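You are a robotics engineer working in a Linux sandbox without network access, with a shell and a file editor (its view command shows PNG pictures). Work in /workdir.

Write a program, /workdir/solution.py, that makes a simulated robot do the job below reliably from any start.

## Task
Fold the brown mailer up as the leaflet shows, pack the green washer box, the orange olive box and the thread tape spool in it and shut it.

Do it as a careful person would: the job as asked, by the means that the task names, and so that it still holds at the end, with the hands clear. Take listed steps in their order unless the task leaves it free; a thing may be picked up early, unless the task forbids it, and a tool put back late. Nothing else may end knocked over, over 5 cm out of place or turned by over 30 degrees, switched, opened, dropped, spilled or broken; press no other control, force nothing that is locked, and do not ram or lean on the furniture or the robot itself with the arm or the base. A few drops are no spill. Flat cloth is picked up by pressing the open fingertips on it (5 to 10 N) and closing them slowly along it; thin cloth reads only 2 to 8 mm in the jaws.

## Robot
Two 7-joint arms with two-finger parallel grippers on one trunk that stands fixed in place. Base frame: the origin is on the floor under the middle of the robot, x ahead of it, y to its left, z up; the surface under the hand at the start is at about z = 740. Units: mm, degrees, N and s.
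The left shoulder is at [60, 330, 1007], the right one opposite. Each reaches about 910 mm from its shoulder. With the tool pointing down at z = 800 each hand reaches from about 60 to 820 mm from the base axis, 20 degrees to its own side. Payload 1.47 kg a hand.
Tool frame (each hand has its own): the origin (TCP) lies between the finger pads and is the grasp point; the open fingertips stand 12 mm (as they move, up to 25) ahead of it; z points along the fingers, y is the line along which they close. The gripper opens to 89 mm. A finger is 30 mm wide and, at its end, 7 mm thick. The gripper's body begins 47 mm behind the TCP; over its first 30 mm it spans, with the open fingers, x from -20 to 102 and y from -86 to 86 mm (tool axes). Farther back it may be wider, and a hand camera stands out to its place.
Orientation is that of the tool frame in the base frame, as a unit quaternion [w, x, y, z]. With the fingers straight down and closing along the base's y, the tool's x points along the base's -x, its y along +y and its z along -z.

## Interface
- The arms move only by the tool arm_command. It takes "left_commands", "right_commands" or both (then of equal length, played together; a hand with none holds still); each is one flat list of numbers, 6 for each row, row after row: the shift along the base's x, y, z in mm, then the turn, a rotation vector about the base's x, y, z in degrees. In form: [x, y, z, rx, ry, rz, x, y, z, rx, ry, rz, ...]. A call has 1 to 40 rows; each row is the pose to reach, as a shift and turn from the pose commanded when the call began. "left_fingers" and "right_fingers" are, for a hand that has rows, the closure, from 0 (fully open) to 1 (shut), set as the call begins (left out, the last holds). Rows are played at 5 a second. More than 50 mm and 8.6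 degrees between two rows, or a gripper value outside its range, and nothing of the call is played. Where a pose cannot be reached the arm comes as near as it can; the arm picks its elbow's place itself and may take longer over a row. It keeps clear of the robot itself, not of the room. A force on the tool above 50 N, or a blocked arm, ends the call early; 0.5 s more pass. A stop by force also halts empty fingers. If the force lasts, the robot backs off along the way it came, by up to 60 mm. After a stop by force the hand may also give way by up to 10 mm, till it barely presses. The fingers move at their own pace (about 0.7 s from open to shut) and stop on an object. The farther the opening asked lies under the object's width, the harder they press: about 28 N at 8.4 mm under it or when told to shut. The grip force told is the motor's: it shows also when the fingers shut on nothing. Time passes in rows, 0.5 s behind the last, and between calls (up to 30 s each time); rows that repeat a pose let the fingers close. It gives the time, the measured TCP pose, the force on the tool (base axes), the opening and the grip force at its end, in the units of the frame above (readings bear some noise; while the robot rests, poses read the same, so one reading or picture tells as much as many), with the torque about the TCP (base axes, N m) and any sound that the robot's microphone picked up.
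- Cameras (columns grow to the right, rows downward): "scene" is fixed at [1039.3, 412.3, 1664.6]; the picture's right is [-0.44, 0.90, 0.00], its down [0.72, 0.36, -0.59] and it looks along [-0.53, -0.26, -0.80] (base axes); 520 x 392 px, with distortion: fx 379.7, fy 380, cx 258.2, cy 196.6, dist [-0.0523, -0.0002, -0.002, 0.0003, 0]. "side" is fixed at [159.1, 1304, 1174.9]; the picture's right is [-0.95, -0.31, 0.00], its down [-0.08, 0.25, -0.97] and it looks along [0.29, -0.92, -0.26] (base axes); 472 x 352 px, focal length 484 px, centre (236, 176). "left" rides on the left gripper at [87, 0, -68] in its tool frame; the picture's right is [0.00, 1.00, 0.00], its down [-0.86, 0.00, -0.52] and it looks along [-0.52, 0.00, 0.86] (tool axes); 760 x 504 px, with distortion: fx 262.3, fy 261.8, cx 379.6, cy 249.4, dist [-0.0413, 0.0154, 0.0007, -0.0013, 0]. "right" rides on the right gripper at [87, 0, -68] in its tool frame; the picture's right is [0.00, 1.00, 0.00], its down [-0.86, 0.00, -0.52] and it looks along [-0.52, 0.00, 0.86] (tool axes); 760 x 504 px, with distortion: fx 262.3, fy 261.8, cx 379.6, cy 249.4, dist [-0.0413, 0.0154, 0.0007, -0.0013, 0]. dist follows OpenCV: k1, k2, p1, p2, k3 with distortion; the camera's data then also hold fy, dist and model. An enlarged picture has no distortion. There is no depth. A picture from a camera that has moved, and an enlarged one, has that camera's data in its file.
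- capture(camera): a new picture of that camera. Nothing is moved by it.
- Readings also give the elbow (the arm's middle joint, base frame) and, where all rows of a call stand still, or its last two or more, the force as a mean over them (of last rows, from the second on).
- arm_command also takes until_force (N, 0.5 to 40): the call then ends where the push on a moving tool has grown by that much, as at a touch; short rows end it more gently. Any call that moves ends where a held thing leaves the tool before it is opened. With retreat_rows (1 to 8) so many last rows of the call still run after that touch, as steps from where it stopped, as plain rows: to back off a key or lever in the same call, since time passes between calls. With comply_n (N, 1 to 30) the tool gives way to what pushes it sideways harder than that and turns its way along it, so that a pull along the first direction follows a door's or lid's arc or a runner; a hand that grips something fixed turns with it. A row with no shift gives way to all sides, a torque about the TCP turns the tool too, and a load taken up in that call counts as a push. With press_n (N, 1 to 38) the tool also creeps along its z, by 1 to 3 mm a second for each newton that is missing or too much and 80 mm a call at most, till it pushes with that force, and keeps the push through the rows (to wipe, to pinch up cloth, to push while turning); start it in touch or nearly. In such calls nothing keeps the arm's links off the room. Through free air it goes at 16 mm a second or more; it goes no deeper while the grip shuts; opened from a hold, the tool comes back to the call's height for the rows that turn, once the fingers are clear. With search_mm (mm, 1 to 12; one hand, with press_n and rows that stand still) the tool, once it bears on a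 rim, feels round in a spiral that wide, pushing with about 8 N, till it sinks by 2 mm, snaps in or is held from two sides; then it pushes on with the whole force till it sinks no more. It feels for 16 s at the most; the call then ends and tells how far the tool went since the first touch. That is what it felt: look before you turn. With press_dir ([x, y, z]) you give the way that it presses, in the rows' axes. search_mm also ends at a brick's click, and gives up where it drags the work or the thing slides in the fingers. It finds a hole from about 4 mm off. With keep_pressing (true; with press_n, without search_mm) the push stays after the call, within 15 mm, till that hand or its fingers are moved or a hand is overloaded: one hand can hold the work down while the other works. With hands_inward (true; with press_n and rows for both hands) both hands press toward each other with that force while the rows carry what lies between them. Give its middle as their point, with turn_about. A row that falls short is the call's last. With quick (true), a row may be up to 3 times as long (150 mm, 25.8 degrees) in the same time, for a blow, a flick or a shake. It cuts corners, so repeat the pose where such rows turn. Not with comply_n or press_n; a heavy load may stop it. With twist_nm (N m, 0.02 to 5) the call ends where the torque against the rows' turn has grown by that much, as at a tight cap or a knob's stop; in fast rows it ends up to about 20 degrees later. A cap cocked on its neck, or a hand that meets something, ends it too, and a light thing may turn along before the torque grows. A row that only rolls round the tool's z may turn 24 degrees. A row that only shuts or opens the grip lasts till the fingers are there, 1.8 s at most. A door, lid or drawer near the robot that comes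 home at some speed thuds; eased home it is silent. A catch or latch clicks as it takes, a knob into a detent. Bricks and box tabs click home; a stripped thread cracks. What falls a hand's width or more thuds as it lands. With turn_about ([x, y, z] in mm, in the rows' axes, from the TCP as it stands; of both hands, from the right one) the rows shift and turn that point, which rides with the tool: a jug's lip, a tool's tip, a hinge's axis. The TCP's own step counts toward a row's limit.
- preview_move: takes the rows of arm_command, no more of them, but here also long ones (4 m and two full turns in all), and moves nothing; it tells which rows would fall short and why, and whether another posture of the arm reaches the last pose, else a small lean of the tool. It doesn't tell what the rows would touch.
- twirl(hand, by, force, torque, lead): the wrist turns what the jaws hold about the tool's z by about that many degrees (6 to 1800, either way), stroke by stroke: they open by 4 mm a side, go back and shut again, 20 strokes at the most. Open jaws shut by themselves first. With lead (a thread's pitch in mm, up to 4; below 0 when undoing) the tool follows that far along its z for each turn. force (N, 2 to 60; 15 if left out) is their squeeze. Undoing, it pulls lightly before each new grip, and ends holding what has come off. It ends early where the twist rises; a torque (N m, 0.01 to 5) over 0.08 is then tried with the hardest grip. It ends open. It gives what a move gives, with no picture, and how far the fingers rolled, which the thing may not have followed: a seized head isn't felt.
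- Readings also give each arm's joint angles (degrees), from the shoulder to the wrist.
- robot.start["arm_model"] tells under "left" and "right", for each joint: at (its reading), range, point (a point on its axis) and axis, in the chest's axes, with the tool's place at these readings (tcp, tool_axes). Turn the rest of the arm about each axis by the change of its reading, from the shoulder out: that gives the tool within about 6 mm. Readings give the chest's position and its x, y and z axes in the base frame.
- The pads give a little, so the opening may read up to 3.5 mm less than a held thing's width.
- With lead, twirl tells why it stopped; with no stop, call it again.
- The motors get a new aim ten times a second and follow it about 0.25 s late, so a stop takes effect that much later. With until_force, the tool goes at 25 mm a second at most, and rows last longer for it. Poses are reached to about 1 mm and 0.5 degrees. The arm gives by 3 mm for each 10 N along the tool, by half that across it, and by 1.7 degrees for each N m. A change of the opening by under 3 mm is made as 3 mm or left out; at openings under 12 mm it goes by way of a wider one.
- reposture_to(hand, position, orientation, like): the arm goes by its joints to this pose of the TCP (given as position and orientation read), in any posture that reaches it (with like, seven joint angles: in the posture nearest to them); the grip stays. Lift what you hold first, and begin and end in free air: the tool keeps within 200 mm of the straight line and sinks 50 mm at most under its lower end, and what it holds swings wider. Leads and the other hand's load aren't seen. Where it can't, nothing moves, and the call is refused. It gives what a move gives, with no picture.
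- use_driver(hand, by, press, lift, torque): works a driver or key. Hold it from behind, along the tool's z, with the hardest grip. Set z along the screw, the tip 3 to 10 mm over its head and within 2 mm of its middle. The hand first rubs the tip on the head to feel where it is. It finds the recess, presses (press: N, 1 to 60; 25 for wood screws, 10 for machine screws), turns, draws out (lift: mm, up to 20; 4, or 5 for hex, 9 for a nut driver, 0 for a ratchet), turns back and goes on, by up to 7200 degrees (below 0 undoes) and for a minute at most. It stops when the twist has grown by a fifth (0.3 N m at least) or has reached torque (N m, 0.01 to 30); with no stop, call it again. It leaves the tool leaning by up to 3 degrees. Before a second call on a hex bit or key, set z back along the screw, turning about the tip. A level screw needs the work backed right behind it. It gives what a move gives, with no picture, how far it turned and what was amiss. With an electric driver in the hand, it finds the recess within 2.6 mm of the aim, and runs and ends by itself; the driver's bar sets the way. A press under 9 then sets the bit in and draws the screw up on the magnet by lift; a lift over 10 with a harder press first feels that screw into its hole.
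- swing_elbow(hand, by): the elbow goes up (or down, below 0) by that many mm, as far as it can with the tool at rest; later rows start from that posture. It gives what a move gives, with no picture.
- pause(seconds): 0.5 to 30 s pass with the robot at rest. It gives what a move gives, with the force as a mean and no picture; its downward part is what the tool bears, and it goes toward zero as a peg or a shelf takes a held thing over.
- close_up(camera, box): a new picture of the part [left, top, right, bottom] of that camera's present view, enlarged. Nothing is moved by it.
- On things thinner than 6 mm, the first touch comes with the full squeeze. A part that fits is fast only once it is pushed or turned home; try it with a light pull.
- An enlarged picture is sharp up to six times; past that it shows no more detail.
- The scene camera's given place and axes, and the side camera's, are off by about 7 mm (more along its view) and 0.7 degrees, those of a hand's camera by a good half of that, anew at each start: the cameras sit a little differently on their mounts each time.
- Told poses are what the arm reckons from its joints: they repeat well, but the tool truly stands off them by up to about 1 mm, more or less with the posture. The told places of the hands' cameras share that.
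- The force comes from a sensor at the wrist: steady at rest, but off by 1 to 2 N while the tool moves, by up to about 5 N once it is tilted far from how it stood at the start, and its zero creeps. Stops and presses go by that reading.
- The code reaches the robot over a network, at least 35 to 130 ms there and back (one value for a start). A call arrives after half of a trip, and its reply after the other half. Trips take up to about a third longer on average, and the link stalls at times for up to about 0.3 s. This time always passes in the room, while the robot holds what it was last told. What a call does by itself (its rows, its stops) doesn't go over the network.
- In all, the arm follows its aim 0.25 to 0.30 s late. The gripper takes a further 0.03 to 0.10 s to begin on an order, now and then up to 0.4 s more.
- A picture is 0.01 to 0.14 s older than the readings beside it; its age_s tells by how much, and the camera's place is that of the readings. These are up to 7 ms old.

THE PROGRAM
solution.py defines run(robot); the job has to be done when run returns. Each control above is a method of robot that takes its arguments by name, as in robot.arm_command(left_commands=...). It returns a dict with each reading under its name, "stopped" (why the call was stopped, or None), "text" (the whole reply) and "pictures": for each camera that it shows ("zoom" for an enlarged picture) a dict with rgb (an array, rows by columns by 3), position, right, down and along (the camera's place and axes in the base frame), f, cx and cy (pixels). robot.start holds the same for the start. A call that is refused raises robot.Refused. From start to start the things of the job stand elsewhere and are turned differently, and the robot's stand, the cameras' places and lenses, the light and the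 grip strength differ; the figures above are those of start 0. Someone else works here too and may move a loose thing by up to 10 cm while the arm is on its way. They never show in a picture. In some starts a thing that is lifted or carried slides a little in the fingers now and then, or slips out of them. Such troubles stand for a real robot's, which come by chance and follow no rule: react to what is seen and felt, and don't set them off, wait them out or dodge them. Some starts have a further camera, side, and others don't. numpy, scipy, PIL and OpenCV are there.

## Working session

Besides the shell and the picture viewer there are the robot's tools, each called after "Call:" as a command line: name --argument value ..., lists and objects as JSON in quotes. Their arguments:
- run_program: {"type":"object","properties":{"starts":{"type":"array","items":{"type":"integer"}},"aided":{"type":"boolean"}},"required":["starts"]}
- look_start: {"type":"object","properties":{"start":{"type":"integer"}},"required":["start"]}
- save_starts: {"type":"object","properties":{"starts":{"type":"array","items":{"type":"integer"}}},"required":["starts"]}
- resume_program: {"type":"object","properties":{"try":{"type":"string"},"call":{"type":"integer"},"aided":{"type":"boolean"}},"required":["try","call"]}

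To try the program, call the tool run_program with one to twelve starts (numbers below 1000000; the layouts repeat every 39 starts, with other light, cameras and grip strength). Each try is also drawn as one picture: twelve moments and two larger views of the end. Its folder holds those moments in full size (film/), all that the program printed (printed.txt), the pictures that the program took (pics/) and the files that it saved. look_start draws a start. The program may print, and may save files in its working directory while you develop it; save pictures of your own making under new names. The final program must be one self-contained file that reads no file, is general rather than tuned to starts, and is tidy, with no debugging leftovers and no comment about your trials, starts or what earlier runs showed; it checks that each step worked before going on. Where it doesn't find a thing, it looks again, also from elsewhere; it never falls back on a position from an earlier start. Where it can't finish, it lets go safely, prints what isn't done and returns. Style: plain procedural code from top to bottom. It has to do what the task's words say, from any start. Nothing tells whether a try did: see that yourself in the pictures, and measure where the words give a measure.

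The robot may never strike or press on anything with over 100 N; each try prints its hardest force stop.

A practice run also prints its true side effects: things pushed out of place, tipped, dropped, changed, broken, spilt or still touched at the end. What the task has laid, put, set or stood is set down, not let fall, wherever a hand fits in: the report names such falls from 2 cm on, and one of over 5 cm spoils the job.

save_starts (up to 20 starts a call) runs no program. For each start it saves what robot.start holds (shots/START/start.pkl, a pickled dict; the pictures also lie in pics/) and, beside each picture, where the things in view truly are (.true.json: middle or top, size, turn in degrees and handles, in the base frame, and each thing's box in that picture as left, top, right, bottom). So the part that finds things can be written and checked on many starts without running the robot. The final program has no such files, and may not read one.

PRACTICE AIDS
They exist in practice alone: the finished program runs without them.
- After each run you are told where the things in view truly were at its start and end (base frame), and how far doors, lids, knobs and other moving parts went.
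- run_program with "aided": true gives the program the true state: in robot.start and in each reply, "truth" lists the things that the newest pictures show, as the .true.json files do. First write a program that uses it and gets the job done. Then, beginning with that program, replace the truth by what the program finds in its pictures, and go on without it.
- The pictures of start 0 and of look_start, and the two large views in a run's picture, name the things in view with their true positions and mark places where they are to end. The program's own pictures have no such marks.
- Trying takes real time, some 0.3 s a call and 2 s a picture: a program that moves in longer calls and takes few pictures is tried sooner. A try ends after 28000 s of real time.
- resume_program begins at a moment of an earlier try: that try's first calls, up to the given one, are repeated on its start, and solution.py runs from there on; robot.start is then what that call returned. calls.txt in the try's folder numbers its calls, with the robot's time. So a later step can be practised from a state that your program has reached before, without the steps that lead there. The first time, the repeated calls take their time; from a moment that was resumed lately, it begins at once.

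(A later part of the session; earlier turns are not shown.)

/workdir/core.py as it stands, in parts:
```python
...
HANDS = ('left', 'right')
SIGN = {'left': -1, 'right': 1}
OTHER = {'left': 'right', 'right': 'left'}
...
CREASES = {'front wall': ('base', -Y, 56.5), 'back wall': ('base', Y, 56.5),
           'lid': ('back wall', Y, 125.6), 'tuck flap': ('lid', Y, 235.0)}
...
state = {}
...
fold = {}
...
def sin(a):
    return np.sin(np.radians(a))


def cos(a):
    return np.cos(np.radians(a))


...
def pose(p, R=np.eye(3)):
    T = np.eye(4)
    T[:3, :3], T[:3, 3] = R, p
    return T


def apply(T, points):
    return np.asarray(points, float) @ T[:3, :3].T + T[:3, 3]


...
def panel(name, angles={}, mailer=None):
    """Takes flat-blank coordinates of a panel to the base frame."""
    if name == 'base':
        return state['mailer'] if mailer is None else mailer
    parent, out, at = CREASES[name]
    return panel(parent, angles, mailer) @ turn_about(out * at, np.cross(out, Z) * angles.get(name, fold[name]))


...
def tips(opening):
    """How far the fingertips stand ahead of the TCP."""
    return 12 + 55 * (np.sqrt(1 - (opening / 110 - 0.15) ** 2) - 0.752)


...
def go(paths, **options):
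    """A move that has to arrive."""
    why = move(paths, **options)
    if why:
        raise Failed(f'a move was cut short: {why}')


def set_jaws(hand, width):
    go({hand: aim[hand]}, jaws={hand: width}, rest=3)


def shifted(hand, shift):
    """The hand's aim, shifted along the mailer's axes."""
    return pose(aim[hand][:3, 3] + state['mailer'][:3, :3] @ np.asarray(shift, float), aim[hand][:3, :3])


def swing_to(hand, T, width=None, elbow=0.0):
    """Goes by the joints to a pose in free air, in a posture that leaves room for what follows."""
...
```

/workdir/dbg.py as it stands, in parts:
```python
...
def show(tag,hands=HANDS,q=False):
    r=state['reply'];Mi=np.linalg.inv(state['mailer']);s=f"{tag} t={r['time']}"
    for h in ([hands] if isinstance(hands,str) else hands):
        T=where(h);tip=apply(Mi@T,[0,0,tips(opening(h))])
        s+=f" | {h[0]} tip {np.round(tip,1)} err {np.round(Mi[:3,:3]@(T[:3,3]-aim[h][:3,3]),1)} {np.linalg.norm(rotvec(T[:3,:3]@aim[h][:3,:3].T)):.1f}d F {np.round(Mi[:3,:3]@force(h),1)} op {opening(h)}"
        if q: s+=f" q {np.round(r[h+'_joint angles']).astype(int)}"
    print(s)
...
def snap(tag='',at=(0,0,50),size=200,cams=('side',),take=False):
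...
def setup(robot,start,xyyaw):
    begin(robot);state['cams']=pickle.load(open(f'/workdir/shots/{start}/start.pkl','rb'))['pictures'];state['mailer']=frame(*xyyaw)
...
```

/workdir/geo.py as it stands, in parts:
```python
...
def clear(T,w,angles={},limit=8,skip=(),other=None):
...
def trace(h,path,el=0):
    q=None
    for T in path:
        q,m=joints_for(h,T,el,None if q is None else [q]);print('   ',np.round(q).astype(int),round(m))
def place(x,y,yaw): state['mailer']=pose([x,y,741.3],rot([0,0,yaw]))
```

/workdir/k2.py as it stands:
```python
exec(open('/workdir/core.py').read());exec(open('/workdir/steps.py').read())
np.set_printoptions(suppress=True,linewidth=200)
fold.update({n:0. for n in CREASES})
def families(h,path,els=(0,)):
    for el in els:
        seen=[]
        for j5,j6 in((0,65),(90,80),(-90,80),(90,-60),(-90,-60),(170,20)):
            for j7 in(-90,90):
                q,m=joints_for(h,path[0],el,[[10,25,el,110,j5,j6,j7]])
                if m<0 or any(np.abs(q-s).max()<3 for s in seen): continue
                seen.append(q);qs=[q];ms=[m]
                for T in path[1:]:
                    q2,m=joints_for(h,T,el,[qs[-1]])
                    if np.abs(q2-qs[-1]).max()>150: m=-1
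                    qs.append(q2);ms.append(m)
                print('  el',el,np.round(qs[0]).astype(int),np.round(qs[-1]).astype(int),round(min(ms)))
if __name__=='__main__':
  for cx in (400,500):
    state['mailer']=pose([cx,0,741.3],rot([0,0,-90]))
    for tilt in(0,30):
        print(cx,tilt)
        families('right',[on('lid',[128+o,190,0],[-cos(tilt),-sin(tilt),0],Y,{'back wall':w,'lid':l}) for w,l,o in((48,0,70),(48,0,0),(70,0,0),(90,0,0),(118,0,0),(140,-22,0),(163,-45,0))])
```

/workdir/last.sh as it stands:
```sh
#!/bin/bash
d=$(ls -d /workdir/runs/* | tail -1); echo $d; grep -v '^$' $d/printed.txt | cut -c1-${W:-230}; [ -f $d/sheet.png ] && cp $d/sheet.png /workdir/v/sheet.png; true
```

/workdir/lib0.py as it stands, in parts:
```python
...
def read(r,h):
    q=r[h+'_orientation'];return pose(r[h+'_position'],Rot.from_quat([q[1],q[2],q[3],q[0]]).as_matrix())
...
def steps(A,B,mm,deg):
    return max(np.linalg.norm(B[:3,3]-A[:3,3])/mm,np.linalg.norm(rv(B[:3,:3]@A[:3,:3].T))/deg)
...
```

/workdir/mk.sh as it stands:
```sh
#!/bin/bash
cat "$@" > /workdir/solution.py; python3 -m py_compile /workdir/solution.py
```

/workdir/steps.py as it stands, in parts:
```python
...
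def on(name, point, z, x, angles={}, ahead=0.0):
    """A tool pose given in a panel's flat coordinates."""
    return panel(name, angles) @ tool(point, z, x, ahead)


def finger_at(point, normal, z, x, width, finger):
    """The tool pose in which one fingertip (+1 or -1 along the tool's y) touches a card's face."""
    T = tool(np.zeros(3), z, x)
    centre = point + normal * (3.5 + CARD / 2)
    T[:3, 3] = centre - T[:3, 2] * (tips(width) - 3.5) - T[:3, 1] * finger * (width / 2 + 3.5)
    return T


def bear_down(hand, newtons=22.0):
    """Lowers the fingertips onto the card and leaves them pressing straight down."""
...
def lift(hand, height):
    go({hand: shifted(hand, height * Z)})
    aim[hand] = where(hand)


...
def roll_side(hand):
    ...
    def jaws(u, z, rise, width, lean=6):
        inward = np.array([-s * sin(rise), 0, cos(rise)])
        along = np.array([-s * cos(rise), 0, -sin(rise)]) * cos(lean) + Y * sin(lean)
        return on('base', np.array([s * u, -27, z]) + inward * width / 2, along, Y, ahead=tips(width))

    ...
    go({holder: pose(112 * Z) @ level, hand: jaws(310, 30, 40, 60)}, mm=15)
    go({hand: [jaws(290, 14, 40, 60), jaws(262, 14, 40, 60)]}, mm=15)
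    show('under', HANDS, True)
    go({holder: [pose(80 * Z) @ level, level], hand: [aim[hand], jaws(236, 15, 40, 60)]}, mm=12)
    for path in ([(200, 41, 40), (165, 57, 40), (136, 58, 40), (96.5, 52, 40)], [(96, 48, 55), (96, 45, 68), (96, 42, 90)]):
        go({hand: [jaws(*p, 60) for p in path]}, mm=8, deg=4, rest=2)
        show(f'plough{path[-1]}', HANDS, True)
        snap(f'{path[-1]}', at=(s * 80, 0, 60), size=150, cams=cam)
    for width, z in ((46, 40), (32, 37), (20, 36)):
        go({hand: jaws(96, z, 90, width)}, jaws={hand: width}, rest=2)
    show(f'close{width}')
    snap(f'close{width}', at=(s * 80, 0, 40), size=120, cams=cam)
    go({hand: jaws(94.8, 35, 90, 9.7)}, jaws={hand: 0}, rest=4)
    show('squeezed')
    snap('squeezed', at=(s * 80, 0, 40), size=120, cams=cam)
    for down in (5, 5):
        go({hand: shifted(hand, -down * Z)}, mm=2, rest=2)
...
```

```bash
cd /workdir; ./last.sh | tail -60
```

```text
/workdir/runs/025_start16
   !! ['stopped in row 4 (left hand): the held thing left the tool; the commanded pose is now the measured one']
close46 t=268.0 | l tip [-73.  -27.2  31.8] err [ 0.  -0.3 -0.1] 0.1d F [ 0.6 -0.4  1.7] op 45.1 | r tip [89.4  3.8  7.6] err [ 0.3 -0.3 -0.1] 0.0d F [ 0.6 -0.5  0.2] op 3.1
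close46   ANG bawa=86 frwa=89 Lbaea=90 Lfrea=90 Linwa=38 Louwa=90 Lwato=99 Rbaea=90 Rfrea=90 ([420.0, 0.0, 742.0], -89.0, 0)
close36 t=269.7 | l tip [-78.3 -26.9  21.4] err [-0.2  0.2 -0.5] 0.3d F [ 1.  -0.3  1.9] op 34.8 | r tip [89.2  3.8  7.6] err [ 0.1 -0.3 -0.1] 0.0d F [-0.  -0.3  0.5] op 2.9
close36   ANG bawa=86 frwa=89 Lbaea=90 Lfrea=90 Linwa=53 Louwa=90 Lwato=99 Rbaea=90 Rfrea=90 ([420.0, 1.0, 742.0], -89.0, 0)
close36 t=271.6 | l tip [-77.9 -27.2   7.6] err [ 0.2 -0.2 -0.3] 0.3d F [ 0.2 -0.2  1.7] op 35.2 | r tip [89.3  3.9  7.6] err [ 0.2 -0.2 -0.1] 0.0d F [-0.2 -0.4  0.5] op 3.1
close36   ANG bawa=86 frwa=89 Lbaea=90 Lfrea=90 Linwa=58 Louwa=90 Lwato=99 Rbaea=90 Rfrea=90 ([420.0, 1.0, 741.0], -89.0, 0)
close24 t=273.6 | l tip [-82.7 -27.1   7.6] err [ 0.7 -0.1  0.5] 0.4d F [ 1.3 -0.1  2.7] op 26.4 | r tip [88.9  3.8  7.6] err [-0.1 -0.3 -0.1] 0.1d F [-0.4 -0.5  0.4] op 2.9
close24   ANG bawa=86 frwa=89 Lbaea=89 Lfrea=89 Linwa=76 Louwa=89 Lwato=89 Rbaea=90 Rfrea=90 ([420.0, 1.0, 741.0], -89.0, 0)
close16 t=275.8 | l tip [-86.6 -26.7   8. ] err [0.7 0.2 1. ] 0.6d F [ 1.7 -0.3  5.2] op 19.2 | r tip [89.2  3.9  7.7] err [ 0.1 -0.2  0. ] 0.0d F [-0.4 -0.4  0.4] op 3.1
close16   ANG bawa=86 frwa=89 Lbaea=89 Lfrea=90 Linwa=96 Louwa=89 Lwato=76 Rbaea=90 Rfrea=90 ([420.0, 1.0, 741.0], -89.0, 0)
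squeezed t=277.9 | l tip [-90.2 -26.9   7.7] err [-0.2  0.1  0.7] 0.1d F [ 0.4 -0.6  3.7] op 9.2 | r tip [89.5  4.1  7.8] err [ 0.4 -0.   0.1] 0.0d F [0.8 0.4 1. ] op 3.1
squeezed   ANG bawa=86 frwa=89 Lbaea=90 Lfrea=90 Linwa=109 Louwa=90 Lwato=72 Rbaea=90 Rfrea=90 ([420.0, 0.0, 741.0], -89.0, 0)
test t=280.2 | l tip [-90.3 -26.9   6.6] err [-0.3  0.1 -0.4] 0.2d F [ 0.1 -0.1  0.4] op 22.3 | r tip [89.3  4.   7.8] err [ 0.2 -0.1  0.1] 0.0d F [ 0.1 -0.2  1. ] op 2.9
test   ANG bawa=86 frwa=89 Lbaea=90 Lfrea=90 Linwa=100 Louwa=90 Lwato=80 Rbaea=90 Rfrea=90 ([420.0, 1.0, 741.0], -89.0, 0)
   !! ['heard: click, click']
again t=282.6 | l tip [-90.5 -27.    6.5] err [-0.5  0.  -0.5] 0.2d F [-0.3 -0.1 -0.1] op 9.2 | r tip [89.4  4.   7.8] err [ 0.3 -0.1  0.1] 0.0d F [ 0.3 -0.2  1.1] op 2.9
again   ANG bawa=86 frwa=89 Lbaea=90 Lfrea=90 Linwa=100 Louwa=90 Lwato=81 Rbaea=90 Rfrea=90 ([420.0, 0.0, 742.0], -89.0, 0)
```

```bash
cd /workdir
tail -5 runs/025_start16/calls.txt
python3 - <<'EOF'
import re
s=open('/workdir/steps.py').read()
i=s.index("    for width, z in ((46, 40), (32, 37), (20, 36)):")
s=s[:i]+'''    for width, z in ((46, 32), (36, 8)):
        go({hand: jaws(96, z, 90, width)}, jaws={hand: width}, mm=6, rest=1)
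    show('deep')
    go({hand: jaws(94.8, 7, 90, 9.7)}, jaws={hand: 0}, rest=5)
    show('squeezed')
    snap('squeezed', at=(s * 80, 0, 40), size=120, cams=cam)
    set_jaws(hand, 24)
    print({k: v for k, v in state['reply'].items() if not k.startswith(('left', 'right', 'text', 'truth'))})
    set_jaws(hand, 0)
    print({k: v for k, v in state['reply'].items() if not k.startswith(('left', 'right', 'text', 'truth'))})
    snap('test', at=(s * 80, 0, 40), size=120, cams=cam)
    fold.update({f'{hand} {part}': 90 for part in ('outer wall', 'wall top', 'inner wall')})
'''
open('/workdir/steps.py','w').write(s)
EOF
cat > e7.py <<'EOF'
def exp(robot):
    setup(robot,16,(419.5,0,-88.7));fold.update({'front wall':90,'back wall':90})
    set_jaws('right',30)
    snap('released',size=150,cams=('side',))
    lift('right',110)
    snap('released',size=150,cams=('side','scene'))
    roll_side('right')
    for h in HANDS: set_jaws(h,30)
    go({h:[shifted(h,[0,0,90]),shifted(h,[SIGN[h]*120,-30,170])] for h in HANDS})
    snap('done',size=150,cams=('side','scene','left','right'))
EOF
./mk.sh core.py steps.py dbg.py e7.py
```

```text
138 278.0 s close_up
139 280.2 s arm_command
140 280.3 s close_up
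141 282.6 s arm_command
142 282.7 s close_up
```

Call:
resume_program --try "025_start16" --call 142 --aided true

```text
start 16: the program ran to its end; ended at 325 s after 29 calls; force stops 0; side effects: none; picture: runs/026_start16/film.png
truly, at the start (base frame, mm): brown mailer middle [484.0, 11.0, 741.0], turned -81.0 degrees; green washer box middle [501.0, 378.0, 748.0], turned 117.0 degrees; brown mailer inside top [488.0, 11.0, 743.0], turned -81.0 degrees; orange olive box middle [654.0, 259.0, 748.0], turned 175.0 degrees; thread tape spool middle [534.0, -312.0, 748.0], turned 70.0 degrees; brown mailer right front ear middle [414.0, -118.0, 741.0], turned to -0.0 degrees (shut 90.0, open 0.0); brown mailer front wall middle [394.0, -4.0, 741.0], turned to 0.0 degrees (shut 90.0, open 0.0); brown mailer right outer wall middle [505.0, -116.0, 741.0], turned to -0.0 degrees (shut 90.0, open 0.0); brown mailer left inner wall middle [451.0, 211.0, 741.0], turned to 0.0 degrees (shut 90.0, open 0.0); brown mailer left wall top middle [457.0, 174.0, 741.0], turned to 0.0 degrees (shut 90.0, open 0.0); brown mailer right wall top middle [511.0, -153.0, 741.0], turned to 0.0 degrees (shut 90.0, open 0.0); brown mailer left outer wall middle [463.0, 137.0, 741.0], turned to -0.0 degrees (shut 90.0, open 0.0); brown mailer left front ear middle [376.0, 109.0, 741.0], turned to -0.0 degrees (shut 90.0, open 0.0); brown mailer right inner wall middle [517.0, -190.0, 741.0], turned to 0.0 degrees (shut 90.0, open 0.0); brown mailer left back ear middle [553.0, 139.0, 741.0], turned to 0.0 degrees (shut 90.0, open 0.0); brown mailer right back ear middle [591.0, -88.0, 741.0], turned to 0.0 degrees (shut 90.0, open 0.0)
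truly, at the end (base frame, mm): brown mailer middle [420.0, 0.0, 741.0], turned -89.0 degrees; green washer box middle [501.0, 378.0, 748.0], turned 117.0 degrees; brown mailer inside top [424.0, 0.0, 743.0], turned -89.0 degrees; orange olive box middle [654.0, 259.0, 748.0], turned 175.0 degrees; thread tape spool middle [534.0, -312.0, 748.0], turned 70.0 degrees; brown mailer left lid wing middle [489.0, 109.0, 864.0], turned to -0.4 degrees (shut 90.0, open 0.0); brown mailer right lid wing middle [493.0, -106.0, 864.0], turned to 0.6 degrees (shut 90.0, open 0.0); brown mailer left wall top middle [418.0, 90.0, 811.0], turned to 81.2 degrees (shut 90.0, open 0.0); brown mailer right wall top middle [422.0, -90.0, 811.0], turned to 81.3 degrees (shut 90.0, open 0.0); brown mailer left front ear middle [386.0, 90.0, 775.0], turned to 89.5 degrees (shut 90.0, open 0.0); brown mailer right front ear middle [391.0, -91.0, 775.0], turned to 89.5 degrees (shut 90.0, open 0.0); brown mailer left outer wall middle [418.0, 94.0, 776.0], turned to 89.7 degrees (shut 90.0, open 0.0); brown mailer right outer wall middle [423.0, -93.0, 776.0], turned to 89.6 degrees (shut 90.0, open 0.0); brown mailer left inner wall middle [418.0, 87.0, 778.0], turned to 98.1 degrees (shut 90.0, open 0.0); brown mailer right inner wall middle [422.0, -86.0, 778.0], turned to 98.0 degrees (shut 90.0, open 0.0); brown mailer left back ear middle [450.0, 91.0, 775.0], turned to 89.5 degrees (shut 90.0, open 0.0)
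truly, parts that move: brown mailer right front ear turns from 90 (shut) to 0 (open) degrees: -0 at the start, -0 to 90.7 on the way, 89.5 at the end; brown mailer front wall turns from 90 (shut) to 0 (open) degrees: 0 at the start, 0 to 88.9 on the way, 88.9 at the end; brown mailer right outer wall turns from 90 (shut) to 0 (open) degrees: -0 at the start, -0 to 90.4 on the way, 89.6 at the end; brown mailer left inner wall turns from 90 (shut) to 0 (open) degrees: 0 at the start, 0 to 108.6 on the way, 98.1 at the end; brown mailer left wall top turns from 90 (shut) to 0 (open) degrees: 0 at the start, 0 to 98.9 on the way, 81.2 at the end; brown mailer right wall top turns from 90 (shut) to 0 (open) degrees: 0 at the start, 0 to 99.4 on the way, 81.3 at the end; brown mailer left outer wall turns from 90 (shut) to 0 (open) degrees: -0 at the start, -0 to 90.3 on the way, 89.7 at the end; brown mailer left front ear turns from 90 (shut) to 0 (open) degrees: -0 at the start, -0 to 89.6 on the way, 89.5 at the end
```

```bash
cd /workdir; ./last.sh | tail -60
```

```text
/workdir/runs/026_start16
released   ANG bawa=86 frwa=89 Lbaea=90 Lfrea=90 Linwa=100 Louwa=90 Lwato=81 Rbaea=75 Rfrea=85 ([420.0, 0.0, 742.0], -89.0, 0)
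released   ANG bawa=86 frwa=89 Lbaea=90 Lfrea=90 Linwa=100 Louwa=90 Lwato=81 li=-12 Rbaea=75 Rfrea=85 ([420.0, 0.0, 742.0], -89.0, 0)
under t=294.4 | l tip [-90.1 -27.3 118.4] err [ 0.2 -0.2 -0.1] 0.1d F [-0.2 -0.1 -0.5] op 9.2 q [ 13  -9  25 142   0  42  39] | r tip [243.  -27.   37.2] err [0.4 0.  0.2] 0.3d F [0.3 0.4 0.3] op 60.0 q [-14   8   0 150  66  57 -6
plough(96.5, 52, 40) t=302.2 | l tip [-91.3 -26.8   6.4] err [-0.9  0.2 -0.1] 0.1d F [-2.7 -0.2  0.4] op 9.2 q [ 12   9  23 146 -20  22  54] | r tip [ 78.3 -26.7  75.5] err [1.  0.4 0.3] 0.4d F [2.5 0.8 1.3] op 60.8 q [  2   0  16
(96.5, 52, 40)   ANG frwa=89 Lbaea=90 Lfrea=90 Linwa=99 Louwa=90 Lwato=81 Rbaea=90 Rfrea=90 Rinwa=12 Rouwa=90 Rwato=38 ([420.0, 1.0, 742.0], -89.0, 0)
plough(96, 42, 90) t=306.5 | l tip [-90.1 -26.5   6.6] err [0.2 0.5 0.1] 0.0d F [ 0.2 -0.4 -0.2] op 9.2 q [ 12   9  23 146 -19  22  54] | r tip [ 65.9 -26.8  42.5] err [-0.   0.2  0.5] 0.2d F [-0.3 -0.3  2.1] op 60.0 q [ 17   6  2
(96, 42, 90)   ANG bawa=86 frwa=89 Lbaea=90 Linwa=99 Louwa=90 Lwato=81 Rbaea=90 Rfrea=90 Rinwa=19 Rouwa=90 Rwato=99 ([421.0, 0.0, 741.0], -89.0, 0)
   !! ['stopped in row 3 (right hand): the held thing left the tool; the commanded pose is now the measured one']
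deep t=310.8 | l tip [-89.6 -26.7   6.6] err [0.7 0.3 0.1] 0.0d F [ 0.5 -0.3  0. ] op 9.2 | r tip [ 77.5 -27.7   8.3] err [-0.5 -0.7  0.4] 0.2d F [-0.5  0.4  1.7] op 34.8
squeezed t=312.6 | l tip [-90.1 -26.6   6.6] err [0.2 0.4 0.1] 0.1d F [-0.   0.2  0.1] op 9.2 | r tip [ 89.8 -27.2   8. ] err [-0.2 -0.2  1. ] 0.1d F [-0.7 -0.1  4.4] op 9.2
squeezed   ANG bawa=87 frwa=88 Lbaea=90 Linwa=99 Louwa=90 Lwato=81 Rbaea=90 Rfrea=90 Rinwa=105 Rouwa=90 Rwato=76 ([421.0, 0.0, 742.0], -89.0, 0)
{'stopped': None, 'time': 314.9, 'chest position': [0.1, -0.1, 1006.9], 'chest axes': [[1.0, 0.0, 0.0], [0.0, 1.0, 0.0], [0.0, 0.0, 1.0]], 'pictures': {}}
   !! ['heard: click, click']
{'stopped': None, 'time': 316.6, 'chest position': [0.1, -0.1, 1006.9], 'chest axes': [[1.0, 0.0, 0.0], [0.0, 1.0, 0.0], [0.0, 0.0, 1.0]], 'heard': 'click, click', 'pictures': {}}
test   ANG bawa=88 frwa=88 Lbaea=90 Linwa=99 Louwa=90 Lwato=81 Rbaea=90 Rfrea=90 Rinwa=99 Rouwa=90 Rwato=81 ([420.0, 0.0, 742.0], -89.0, 0)
done   ANG Lbaea=90 Lfrea=90 Linwa=98 Louwa=90 Lwato=81 Rbaea=90 Rfrea=90 Rinwa=98 Rouwa=90 Rwato=81 ([420.0, 0.0, 741.0], -89.0, 0)
```

View /workdir/v/sheet.png

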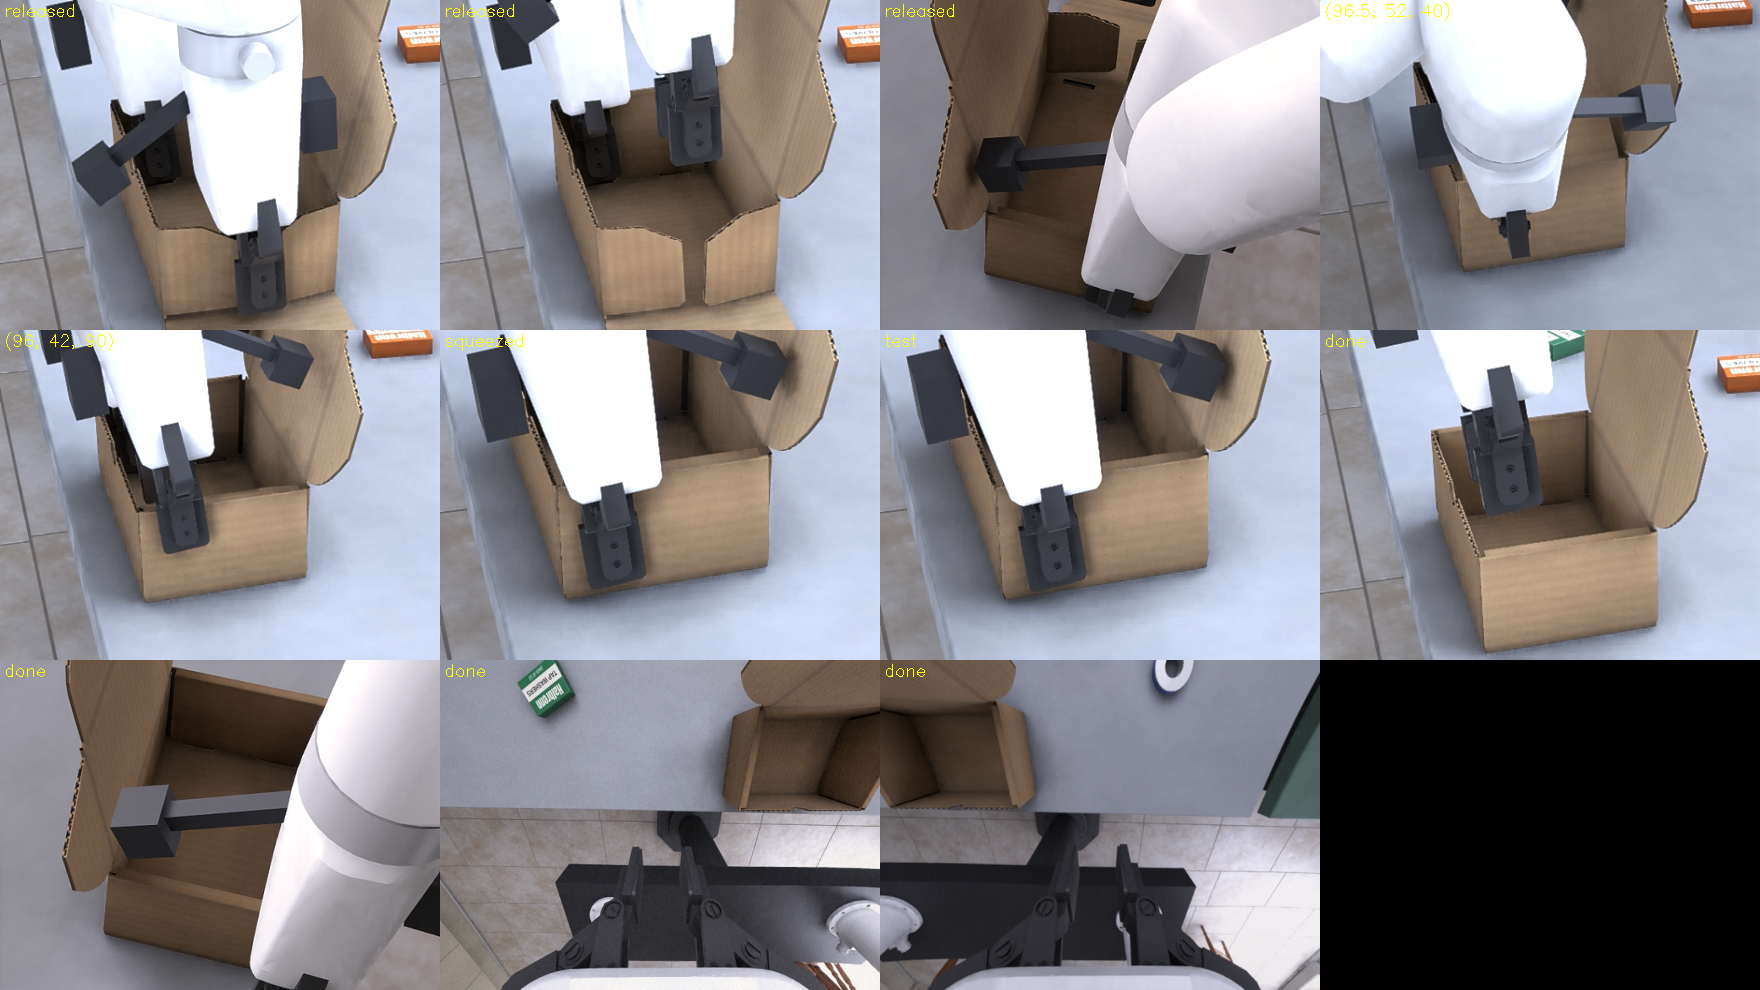

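```bash
cd /workdir
cat > steps2.py <<'EOF'


def rim_finger(hand, height=0.0):
    s = SIGN[hand]
    z = np.array([-s * sin(35), 0, -cos(35)])
    outward = np.array([s * cos(35), 0, -sin(35)])
    return on('base', np.array([s * 91.5, -5, 71.5 + height]) + outward * 10, z, Y, ahead=tips(20))


def hold_rim(hand):
    outward = state['mailer'][:3, 0] * SIGN[hand]
    swing_to(hand, pose(60 * outward) @ rim_finger(hand, 70), 20)
    go({hand: [rim_finger(hand, 25), rim_finger(hand, 6)]}, mm=20)
    bear_down(hand, 18)
    show('rim', hand, True)


def let_go_rim(hand):
    go({hand: [shifted(hand, 15 * Z), shifted(hand, [SIGN[hand] * 130, -20, 70])]})


def tuck_grip(hand, angle, out=0.0):
    s = SIGN[hand]
    return on('tuck flap', [s * 60, 270, 0], [-s * cos(30), -sin(30), 0], Y, {'tuck flap': angle}, out)


def crease_tuck(hand):
    swing_to(hand, tuck_grip(hand, 0, 70), 60)
    go({hand: tuck_grip(hand, 0)}, mm=15)
    set_jaws(hand, 0)
    show('tuck', hand, True)
    go({hand: [tuck_grip(hand, a) for a in np.linspace(0, 112, 12)]}, mm=15, rest=2)
    show('tuck112', hand, True)
    snap('tuck112', at=(0, 40, 130), size=150, cams=('side', 'scene'))
    go({hand: [tuck_grip(hand, a) for a in np.linspace(112, 62, 6)]}, mm=15)
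    set_jaws(hand, 45)
    go({hand: tuck_grip(hand, 62, 90)})
    fold['tuck flap'] = 62


def wing_jaws(hand, u, z, swing, width):
    s = SIGN[hand]
    normal = np.array([s * sin(swing), 0, cos(swing)])
    along = np.array([-s * cos(swing), 0, sin(swing)]) * cos(25) - Y * sin(25)
    return on('lid', np.array([s * u, 183, z]) - normal * width / 2, along, -Y, ahead=tips(width))


WING_PATH = ((128, -20, 25), (126, 15, 25), (116, 35, 22), (97, 47, 12), (75, 52, 0), (42, 52, 0))


def crease_wing(hand):
    s = SIGN[hand]
    swing_to(hand, wing_jaws(hand, 220, -50, 25, 62), 62)
    go({hand: wing_jaws(hand, *WING_PATH[0], 62)}, mm=25)
    for part in (WING_PATH[1:3], WING_PATH[3:]):
        go({hand: [wing_jaws(hand, *p, 62) for p in part]}, mm=10, rest=1)
        show('sweep', hand, True)
        snap('sweep', at=(s * 60, 50, 120), size=130, cams=('scene',))
    for width in (38, 14):
        go({hand: wing_jaws(hand, 42, width - 1.5, 0, width)}, jaws={hand: width}, mm=4, rest=2)
    show('hem', hand)
    snap('hem', at=(s * 60, 50, 120), size=130, cams=('scene',))
    go({hand: wing_jaws(hand, 50, 52, 0, 62)}, jaws={hand: 62}, mm=6, rest=1)
    go({hand: [wing_jaws(hand, 120, 50, 0, 62), wing_jaws(hand, 220, 40, 0, 62)]}, mm=15)
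    snap('wing', at=(s * 60, 50, 120), size=130, cams=('scene',))
    fold[f'{hand} lid wing'] = 92


def flap_finger(lid, tuck, off=0.0, width=38):
    F = panel('tuck flap', {'lid': lid, 'tuck flap': tuck}, np.eye(4))
    pitch = np.clip(lid + tuck - 92, 0, 55)
    z = np.array([0, sin(pitch), -cos(pitch)])
    T = finger_at(apply(F, [20, 235 + 35, -off]), -F[:3, 2], z, X, width, 1)
    return state['mailer'] @ T


def lid_finger(lid, width=38):
    F = panel('lid', {'lid': lid}, np.eye(4))
    z = np.array([0, sin(55), -cos(55)])
    return state['mailer'] @ finger_at(apply(F, [20, 235 - 10, 0]), -F[:3, 2], z, X, width, -1)


SHUT_PATH = ((-12, 62), (0, 62), (12, 62), (24, 64), (32, 75), (38, 88), (43, 100), (48, 112), (56, 114), (62, 112), (67, 108))


def shut_lid(hand):
    swing_to(hand, pose(60 * Z) @ flap_finger(*SHUT_PATH[0]), 38)
    for part in (SHUT_PATH[:4], SHUT_PATH[4:6], SHUT_PATH[6:8], SHUT_PATH[8:9], SHUT_PATH[9:]):
        go({hand: [flap_finger(*p) for p in part]}, mm=8, deg=5, rest=1)
        show(f'shut{part[-1]}', q=True)
        snap(f'shut{part[-1]}', at=(0, 0, 90), size=150, cams=('side',))
    for part in ((70, 76), (82, 87), (91,)):
        go({hand: [lid_finger(a) for a in part]}, mm=5, rest=2)
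        show(f'lid{part[-1]}')
        snap(f'lid{part[-1]}', at=(0, 0, 90), size=150, cams=('side',))
    go({hand: shifted(hand, [0, -5, 25])}, mm=5, rest=3)
    snap('off', at=(0, 0, 90), size=150, cams=('side',))
EOF
cat > k3.py <<'EOF'
exec(open('geo.py').read());exec(open('steps2.py').read())
fold.update({n:0 for n in CREASES});place(420,0,-89)
fold.update({n:90 for n in CREASES if 'lid' not in n and 'tuck' not in n});fold.update({'back wall':88,'lid':-12})
for h in HANDS:
    print('rim',h,clear(rim_finger(h),20));trace(h,[rim_finger(h)])
print('tuck');P=[tuck_grip('left',a) for a in (0,30,60,90,112)];trace('left',P)
for a,T in zip((0,30,60,90,112),P): print(a,clear(T,3,{'tuck flap':a},other=(rim_finger('right'),20)))
fold['tuck flap']=62
for h in HANDS:
    print('wing',h);P=[wing_jaws(h,*p,62) for p in ((220,-50,25),)+WING_PATH];trace(h,P)
    for T,a in zip(P,(0,0,28,50,75,100,125)): print(a,clear(T,62,{h+' lid wing':a},other=(rim_finger(OTHER[h]),20)))
fold.update({'left lid wing':92,'right lid wing':92})
P=[flap_finger(*p) for p in SHUT_PATH];trace('right',P+[lid_finger(a) for a in (70,80,90)])
for p,T in zip(SHUT_PATH,P): print(p,np.round(apply(np.linalg.inv(state['mailer'])@T,[0,0,0])),clear(T,38,{'lid':p[0],'tuck flap':p[1]},other=(rim_finger('left'),20)),'|',clear(rim_finger('left'),20,{'lid':p[0],'tuck flap':p[1]},limit=4), np.round(apply(panel('tuck flap',{'lid':p[0],'tuck flap':p[1]},np.eye(4)),[0,297,0])))
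for a,t in ((70,104),(80,96),(90,90)): print(a,np.round(apply(np.linalg.inv(state['mailer'])@lid_finger(a),[0,0,0])),clear(lid_finger(a),38,{'lid':a,'tuck flap':t}))
EOF
python3 k3.py
```

```text
rim left finger+|left outer wall:2 finger+|left wall top:1 finger+|left inner wall:4 camera|left lid wing:3
    [ 21   1   0 147  63  37 -32] 34
rim right finger-|right outer wall:2 finger-|right wall top:1 finger-|right inner wall:4 camera|right lid wing:3
    [ 20   2   0 145  62  38 -33] 36
tuck
    [   9   13    0  119   69   69 -111] 62
    [  14    1    0  135   84   53 -146] 29
    [ 18  -4   0 145 111  49 168] 7
    [ 16   1   0 152 131  65 122] 29
    [ 13  13   0 153 133  84  94] 28
0 finger+|tuck flap:0 knuckle+|tuck flap:0 finger-|tuck flap:0 knuckle-|tuck flap:0
30 finger+|tuck flap:0 knuckle+|tuck flap:0 finger-|tuck flap:0 knuckle-|tuck flap:0
60 finger+|tuck flap:0 knuckle+|tuck flap:0 finger-|tuck flap:0 knuckle-|tuck flap:0
90 finger+|lid:8 finger+|tuck flap:0 knuckle+|tuck flap:0 finger-|tuck flap:0 knuckle-|tuck flap:0
112 finger+|lid:4 finger-|lid:8 finger+|tuck flap:0 knuckle+|tuck flap:0 finger-|tuck flap:0 knuckle-|tuck flap:0
wing left
    [-11  54   0  73  50 107  53] 64
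    [-2 46  0 87 55 98 53] 72
    [-1 39  0 97 55 96 50] 79
    [  0  33   0 106  58  92  49] 75
    [  1  25   0 118  65  82  51] 63
    [  5  16   0 130  75  71  52] 51
    [  9  16   0 129  79  68  53] 52
0 
0 
28 finger-|left lid wing:0
50 finger-|left lid wing:0
75 finger-|left lid wing:0
100 finger-|left lid wing:0
125 knuckle+|lid:5 knuckle+|left lid wing:6 finger-|left lid wing:3
wing right
    [-10  57   0  68  49 109  54] 61
    [ -1  48   0  83  55 100  53] 70
    [-1 41  0 94 54 97 51] 77
    [  0  35   0 103  57  93  50] 78
    [  1  26   0 116  63  83  51] 65
    [  5  17   0 128  73  72  53] 53
    [  9  18   0 127  77  69  53] 54
0 
0 
28 finger+|right lid wing:0
50 finger+|right lid wing:0
75 finger+|right lid wing:0
100 finger+|right lid wing:0
125 knuckle-|lid:5 finger+|right lid wing:3 knuckle-|right lid wing:6
    [ 35  14   0  99   0  66 124] 51
    [ 37  10   0 105   0  65 126] 49
    [ 38   6   0 111   0  62 127] 48
    [ 40   3   0 117   0  59 129] 46
    [ 46  -5   0 133 -16  42 145] 30
    [  50   -9    0  144  -52   32 -179] -4
    [  57   -8    0  148  -84   41 -144] 31
    [  60   -5    0  149  -91   44 -136] 32
    [  60   -3    0  149  -92   45 -132] 32
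    [  61   -1    0  149  -94   45 -130] 32
    [  62    0    0  149  -94   46 -128] 32
    [  63    1    0  150  -94   47 -126] 31
    [  64    4    0  150  -96   47 -123] 31
    [  65    7    0  149  -98   48 -119] 32
(-12, 62) [ 20.  85. 223.] finger+|tuck flap:0 | finger+|left outer wall:2 finger+|left wall top:1 [  0.  39. 217.]
(0, 62) [ 20.  57. 221.] finger+|tuck flap:0 | finger+|left outer wall:2 finger+|left wall top:1 [  0.   9. 209.]
(12, 62) [ 20.  31. 213.] finger+|tuck flap:0 | finger+|left outer wall:2 finger+|left wall top:1 [  0. -19. 196.]
(24, 64) [ 20.   6. 199.] finger-|lid:6 finger+|tuck flap:0 finger-|tuck flap:7 | finger+|left outer wall:2 finger+|left wall top:1 [  0. -44. 175.]
(32, 75) [ 20. -15. 186.] finger-|lid:5 finger+|tuck flap:0 finger-|tuck flap:6 | finger+|left outer wall:2 finger+|left wall top:1 finger+|left lid wing:4 [  0. -56. 148.]
(38, 88) [ 20. -30. 172.] finger-|lid:5 finger+|tuck flap:0 finger-|tuck flap:6 | finger+|left outer wall:2 finger+|left wall top:1 finger+|left lid wing:4 [  0. -57. 123.]
(43, 100) [ 20. -41. 158.] finger-|lid:5 finger+|tuck flap:0 finger-|tuck flap:7 | finger+|left outer wall:2 finger+|left wall top:1 finger+|left lid wing:3 [  0. -52. 103.]
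(48, 112) [ 20. -42. 145.] finger-|lid:5 finger+|tuck flap:0 finger-|tuck flap:6 | finger+|left outer wall:2 finger+|left wall top:1 finger+|left lid wing:3 [  0. -43.  88.]
(56, 114) [ 20. -46. 131.] finger-|lid:6 finger+|tuck flap:0 finger-|tuck flap:7 | finger+|left outer wall:2 finger+|left wall top:1 finger+|left lid wing:3 [  0. -42.  73.]
(62, 112) [ 20. -50. 120.] finger-|lid:5 finger+|tuck flap:0 finger-|tuck flap:7 | finger+|left outer wall:2 finger+|left wall top:1 finger+|left lid wing:3 [  0. -44.  62.]
(67, 108) [ 20. -54. 112.] finger-|lid:4 finger+|tuck flap:0 finger-|tuck flap:8 | finger+|left outer wall:2 finger+|left wall top:1 finger+|left lid wing:3 [  0. -48.  54.]
70 [ 20. -62. 105.] finger+|front wall:0 finger-|lid:0 finger+|tuck flap:3 finger-|tuck flap:3
80 [ 20. -67.  88.] finger+|front wall:0 finger-|lid:0 finger+|tuck flap:5 finger-|tuck flap:4
90 [ 20. -70.  71.] finger+|front wall:3 finger-|lid:0 finger-|tuck flap:5
```

```bash
cd /workdir; python3 - <<'EOF'
s=open('steps2.py').read()
s=s.replace("outward * 10, z, Y, ahead","outward * 10, z, -Y, ahead")
s=s.replace("[-s * cos(30), -sin(30), 0], Y,","[-s * cos(20), -sin(20), 0], -Y,")
s=s.replace("-F[:3, 2], z, X, width, 1)","-F[:3, 2], z, -X, width, -1)").replace("z = np.array([0, sin(55), -cos(55)])","z = np.array([0, sin(32), -cos(32)])").replace("235 - 10, 0]), -F[:3, 2], z, X, width, -1)","235 - 12, 0]), -F[:3, 2], z, -X, width, 1)")
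s=s.replace("for part in ((70, 76), (82, 87), (91,))","for part in ((68, 76), (82, 87), (91,))")
open('steps2.py','w').write(s)
EOF
sed -i 's/((70,104),(80,96),(90,90))/((68,106),(76,100),(90,90))/' k3.py; python3 k3.py | grep -v '^(' | cut -c1-150
```

```text
rim left finger-|left outer wall:2 finger-|left wall top:1 finger-|left inner wall:4
    [ 21   1   0 147  63  37 148] 27
rim right finger+|right outer wall:2 finger+|right wall top:1 finger+|right inner wall:4
    [ 20   2   0 145  62  38 147] 28
tuck
    [  7  15   0 122  78  74  61] 59
    [ 10   6   0 134  89  65  27] 47
    [ 11   2   0 143 105  63 -13] 38
    [ 10   7   0 148 116  73 -54] 33
    [  8  15   0 147 118  84 -82] 34
0 finger+|tuck flap:0 knuckle+|tuck flap:1 finger-|tuck flap:0 knuckle-|tuck flap:1
30 finger+|tuck flap:0 knuckle+|tuck flap:1 finger-|tuck flap:0 knuckle-|tuck flap:1
60 finger+|tuck flap:0 knuckle+|tuck flap:1 finger-|tuck flap:0 knuckle-|tuck flap:1
90 finger+|tuck flap:0 knuckle+|tuck flap:1 finger-|tuck flap:0 knuckle-|tuck flap:1
112 finger-|lid:7 finger+|tuck flap:0 knuckle+|tuck flap:1 finger-|tuck flap:0 knuckle-|tuck flap:1
wing left
    [-11  54   0  73  50 107  53] 64
    [-2 46  0 87 55 98 53] 72
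    [-1 39  0 97 55 96 50] 79
    [  0  33   0 106  58  92  49] 75
    [  1  25   0 118  65  82  51] 63
    [  5  16   0 130  75  71  52] 51
    [  9  16   0 129  79  68  53] 52
0 
0 
28 finger-|left lid wing:0
50 finger-|left lid wing:0
75 finger-|left lid wing:0
100 finger-|left lid wing:0
125 knuckle+|lid:5 knuckle+|left lid wing:6 finger-|left lid wing:3
wing right
    [-10  57   0  68  49 109  54] 61
    [ -1  48   0  83  55 100  53] 70
    [-1 41  0 94 54 97 51] 77
    [  0  35   0 103  57  93  50] 78
    [  1  26   0 116  63  83  51] 65
    [  5  17   0 128  73  72  53] 53
    [  9  18   0 127  77  69  53] 54
0 
0 
28 finger+|right lid wing:0
50 finger+|right lid wing:0
75 finger+|right lid wing:0
100 finger+|right lid wing:0
125 knuckle-|lid:5 finger+|right lid wing:3 knuckle-|right lid wing:6
    [ 35  14   0  99   0  66 -56] 82
    [ 37  10   0 105   0  65 -54] 75
    [ 38   6   0 111   0  62 -53] 70
    [ 40   3   0 117   0  59 -51] 64
    [ 46  -5   0 133 -16  42 -35] 48
    [ 50  -9   0 144 -52  32   1] 37
    [ 57  -8   0 148 -84  41  36] 33
    [ 60  -5   0 149 -91  44  44] 32
    [ 60  -3   0 149 -92  45  48] 32
    [ 61  -1   0 149 -94  45  50] 32
    [ 62   0   0 149 -94  46  52] 32
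    [ 52  -4   0 148 -60  28  12] 33
    [ 52  -2   0 148 -64  27  17] 33
    [ 52   0   0 148 -68  26  22] 33
68 [ 20. -58. 119.] finger+|lid:0 finger+|tuck flap:6
76 [ 20. -64. 107.] finger+|lid:0 finger+|tuck flap:7
90 [ 20. -69.  83.] finger+|lid:0
```

```bash
cd /workdir; tail -2 runs/026_start16/calls.txt; cat > e7.py <<'EOF'
def exp(robot):
    setup(robot,16,(420,0,-89))
    fold.update({n:90 for n in CREASES if 'lid' not in n and 'tuck' not in n});fold.update({'back wall':88,'lid':-12})
    hold_rim('right')
    crease_tuck('left')
    crease_wing('left')
    hold_rim('left')
    let_go_rim('right')
    crease_wing('right')
    snap('ready',at=(0,40,130),size=170,cams=('side','scene'))
    shut_lid('right')
EOF
./mk.sh core.py steps.py steps2.py dbg.py e7.py
```

```text
170 324.5 s capture
171 325.3 s capture
```

Call:
resume_program --try "026_start16" --call 171 --aided true

```text
start 16: the program ran to its end; ended at 442 s after 65 calls; force stops 1, the hardest at 69 N; side effects: spares mailer left roll is still touched; spares mailer lid is still touched; spares mailer flap is still touched; picture: runs/027_start16/film.png
truly, at the start (base frame, mm): brown mailer middle [484.0, 11.0, 741.0], turned -81.0 degrees; green washer box middle [501.0, 378.0, 748.0], turned 117.0 degrees; brown mailer inside top [488.0, 11.0, 743.0], turned -81.0 degrees; orange olive box middle [654.0, 259.0, 748.0], turned 175.0 degrees; thread tape spool middle [534.0, -312.0, 748.0], turned 70.0 degrees; brown mailer right front ear middle [414.0, -118.0, 741.0], turned to -0.0 degrees (shut 90.0, open 0.0); brown mailer front wall middle [394.0, -4.0, 741.0], turned to 0.0 degrees (shut 90.0, open 0.0); brown mailer right outer wall middle [505.0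, -116.0, 741.0], turned to -0.0 degrees (shut 90.0, open 0.0); brown mailer left inner wall middle [451.0, 211.0, 741.0], turned to 0.0 degrees (shut 90.0, open 0.0); brown mailer left wall top middle [457.0, 174.0, 741.0], turned to 0.0 degrees (shut 90.0, open 0.0); brown mailer right wall top middle [511.0, -153.0, 741.0], turned to 0.0 degrees (shut 90.0, open 0.0); brown mailer left outer wall middle [463.0, 137.0, 741.0], turned to -0.0 degrees (shut 90.0, open 0.0); brown mailer left front ear middle [376.0, 109.0, 741.0], turned to -0.0 degrees (shut 90.0, open 0.0); brown mailer right inner wall middle [517.0, -190.0, 741.0], turned to 0.0 degrees (shut 90.0, open 0.0); brown mailer left back ear middle [553.0, 139.0, 741.0], turned to 0.0 degrees (shut 90.0, open 0.0); brown mailer right back ear middle [591.0, -88.0, 741.0], turned to 0.0 degrees (shut 90.0, open 0.0)
truly, at the end (base frame, mm): brown mailer middle [347.0, 15.0, 741.0], turned -137.0 degrees; green washer box middle [501.0, 378.0, 748.0], turned 117.0 degrees; brown mailer inside top [350.0, 12.0, 743.0], turned -137.0 degrees; orange olive box middle [654.0, 259.0, 748.0], turned 175.0 degrees; thread tape spool middle [534.0, -312.0, 748.0], turned 70.0 degrees; brown mailer left wall top middle [413.0, 77.0, 810.0], turned to 93.9 degrees (shut 90.0, open 0.0); brown mailer left lid wing middle [411.0, 65.0, 848.0], turned to 92.9 degrees (shut 90.0, open 0.0); brown mailer left front ear middle [391.0, 100.0, 775.0], turned to 89.5 degrees (shut 90.0, open 0.0); brown mailer left outer wall middle [415.0, 79.0, 776.0], turned to 89.8 degrees (shut 90.0, open 0.0); brown mailer tuck flap middle [332.0, 32.0, 896.0], turned to 86.2 degrees (shut 90.0, open 0.0); brown mailer lid middle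 [368.0, -7.0, 860.0], turned to 25.6 degrees (shut 90.0, open 0.0); brown mailer left inner wall middle [410.0, 75.0, 776.0], turned to 85.5 degrees (shut 90.0, open 0.0); brown mailer left back ear middle [434.0, 55.0, 774.0], turned to 89.5 degrees (shut 90.0, open 0.0); brown mailer right lid wing middle [285.0, -70.0, 853.0], turned to 31.2 degrees (shut 90.0, open 0.0); brown mailer front wall middle [308.0, 57.0, 776.0], turned to 89.6 degrees (shut 90.0, open 0.0); brown mailer back wall middle [386.0, -25.0, 776.0], turned to 91.1 degrees (shut 90.0, open 0.0)
truly, parts that move: brown mailer right front ear turns from 90 (shut) to 0 (open) degrees: -0 at the start, -0 to 90 on the way, 89.5 at the end; brown mailer front wall turns from 90 (shut) to 0 (open) degrees: 0 at the start, 0 to 89.6 on the way, 89.6 at the end; brown mailer right outer wall turns from 90 (shut) to 0 (open) degrees: -0 at the start, -0 to 90.4 on the way, 89.6 at the end; brown mailer left inner wall turns from 90 (shut) to 0 (open) degrees: 0 at the start, 0 to 99.6 on the way, 85.5 at the end; brown mailer left wall top turns from 90 (shut) to 0 (open) degrees: 0 at the start, 0 to 94.5 on the way, 93.9 at the end; brown mailer right wall top turns from 90 (shut) to 0 (open) degrees: 0 at the start, 0 to 99.4 on the way, 82.5 at the end; brown mailer left outer wall turns from 90 (shut) to 0 (open) degrees: -0 at the start, -0 to 90.4 on the way, 89.8 at the end; brown mailer left front ear turns from 90 (shut) to 0 (open) degrees: -0 at the start, -0 to 90 on the way, 89.5 at the end
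```

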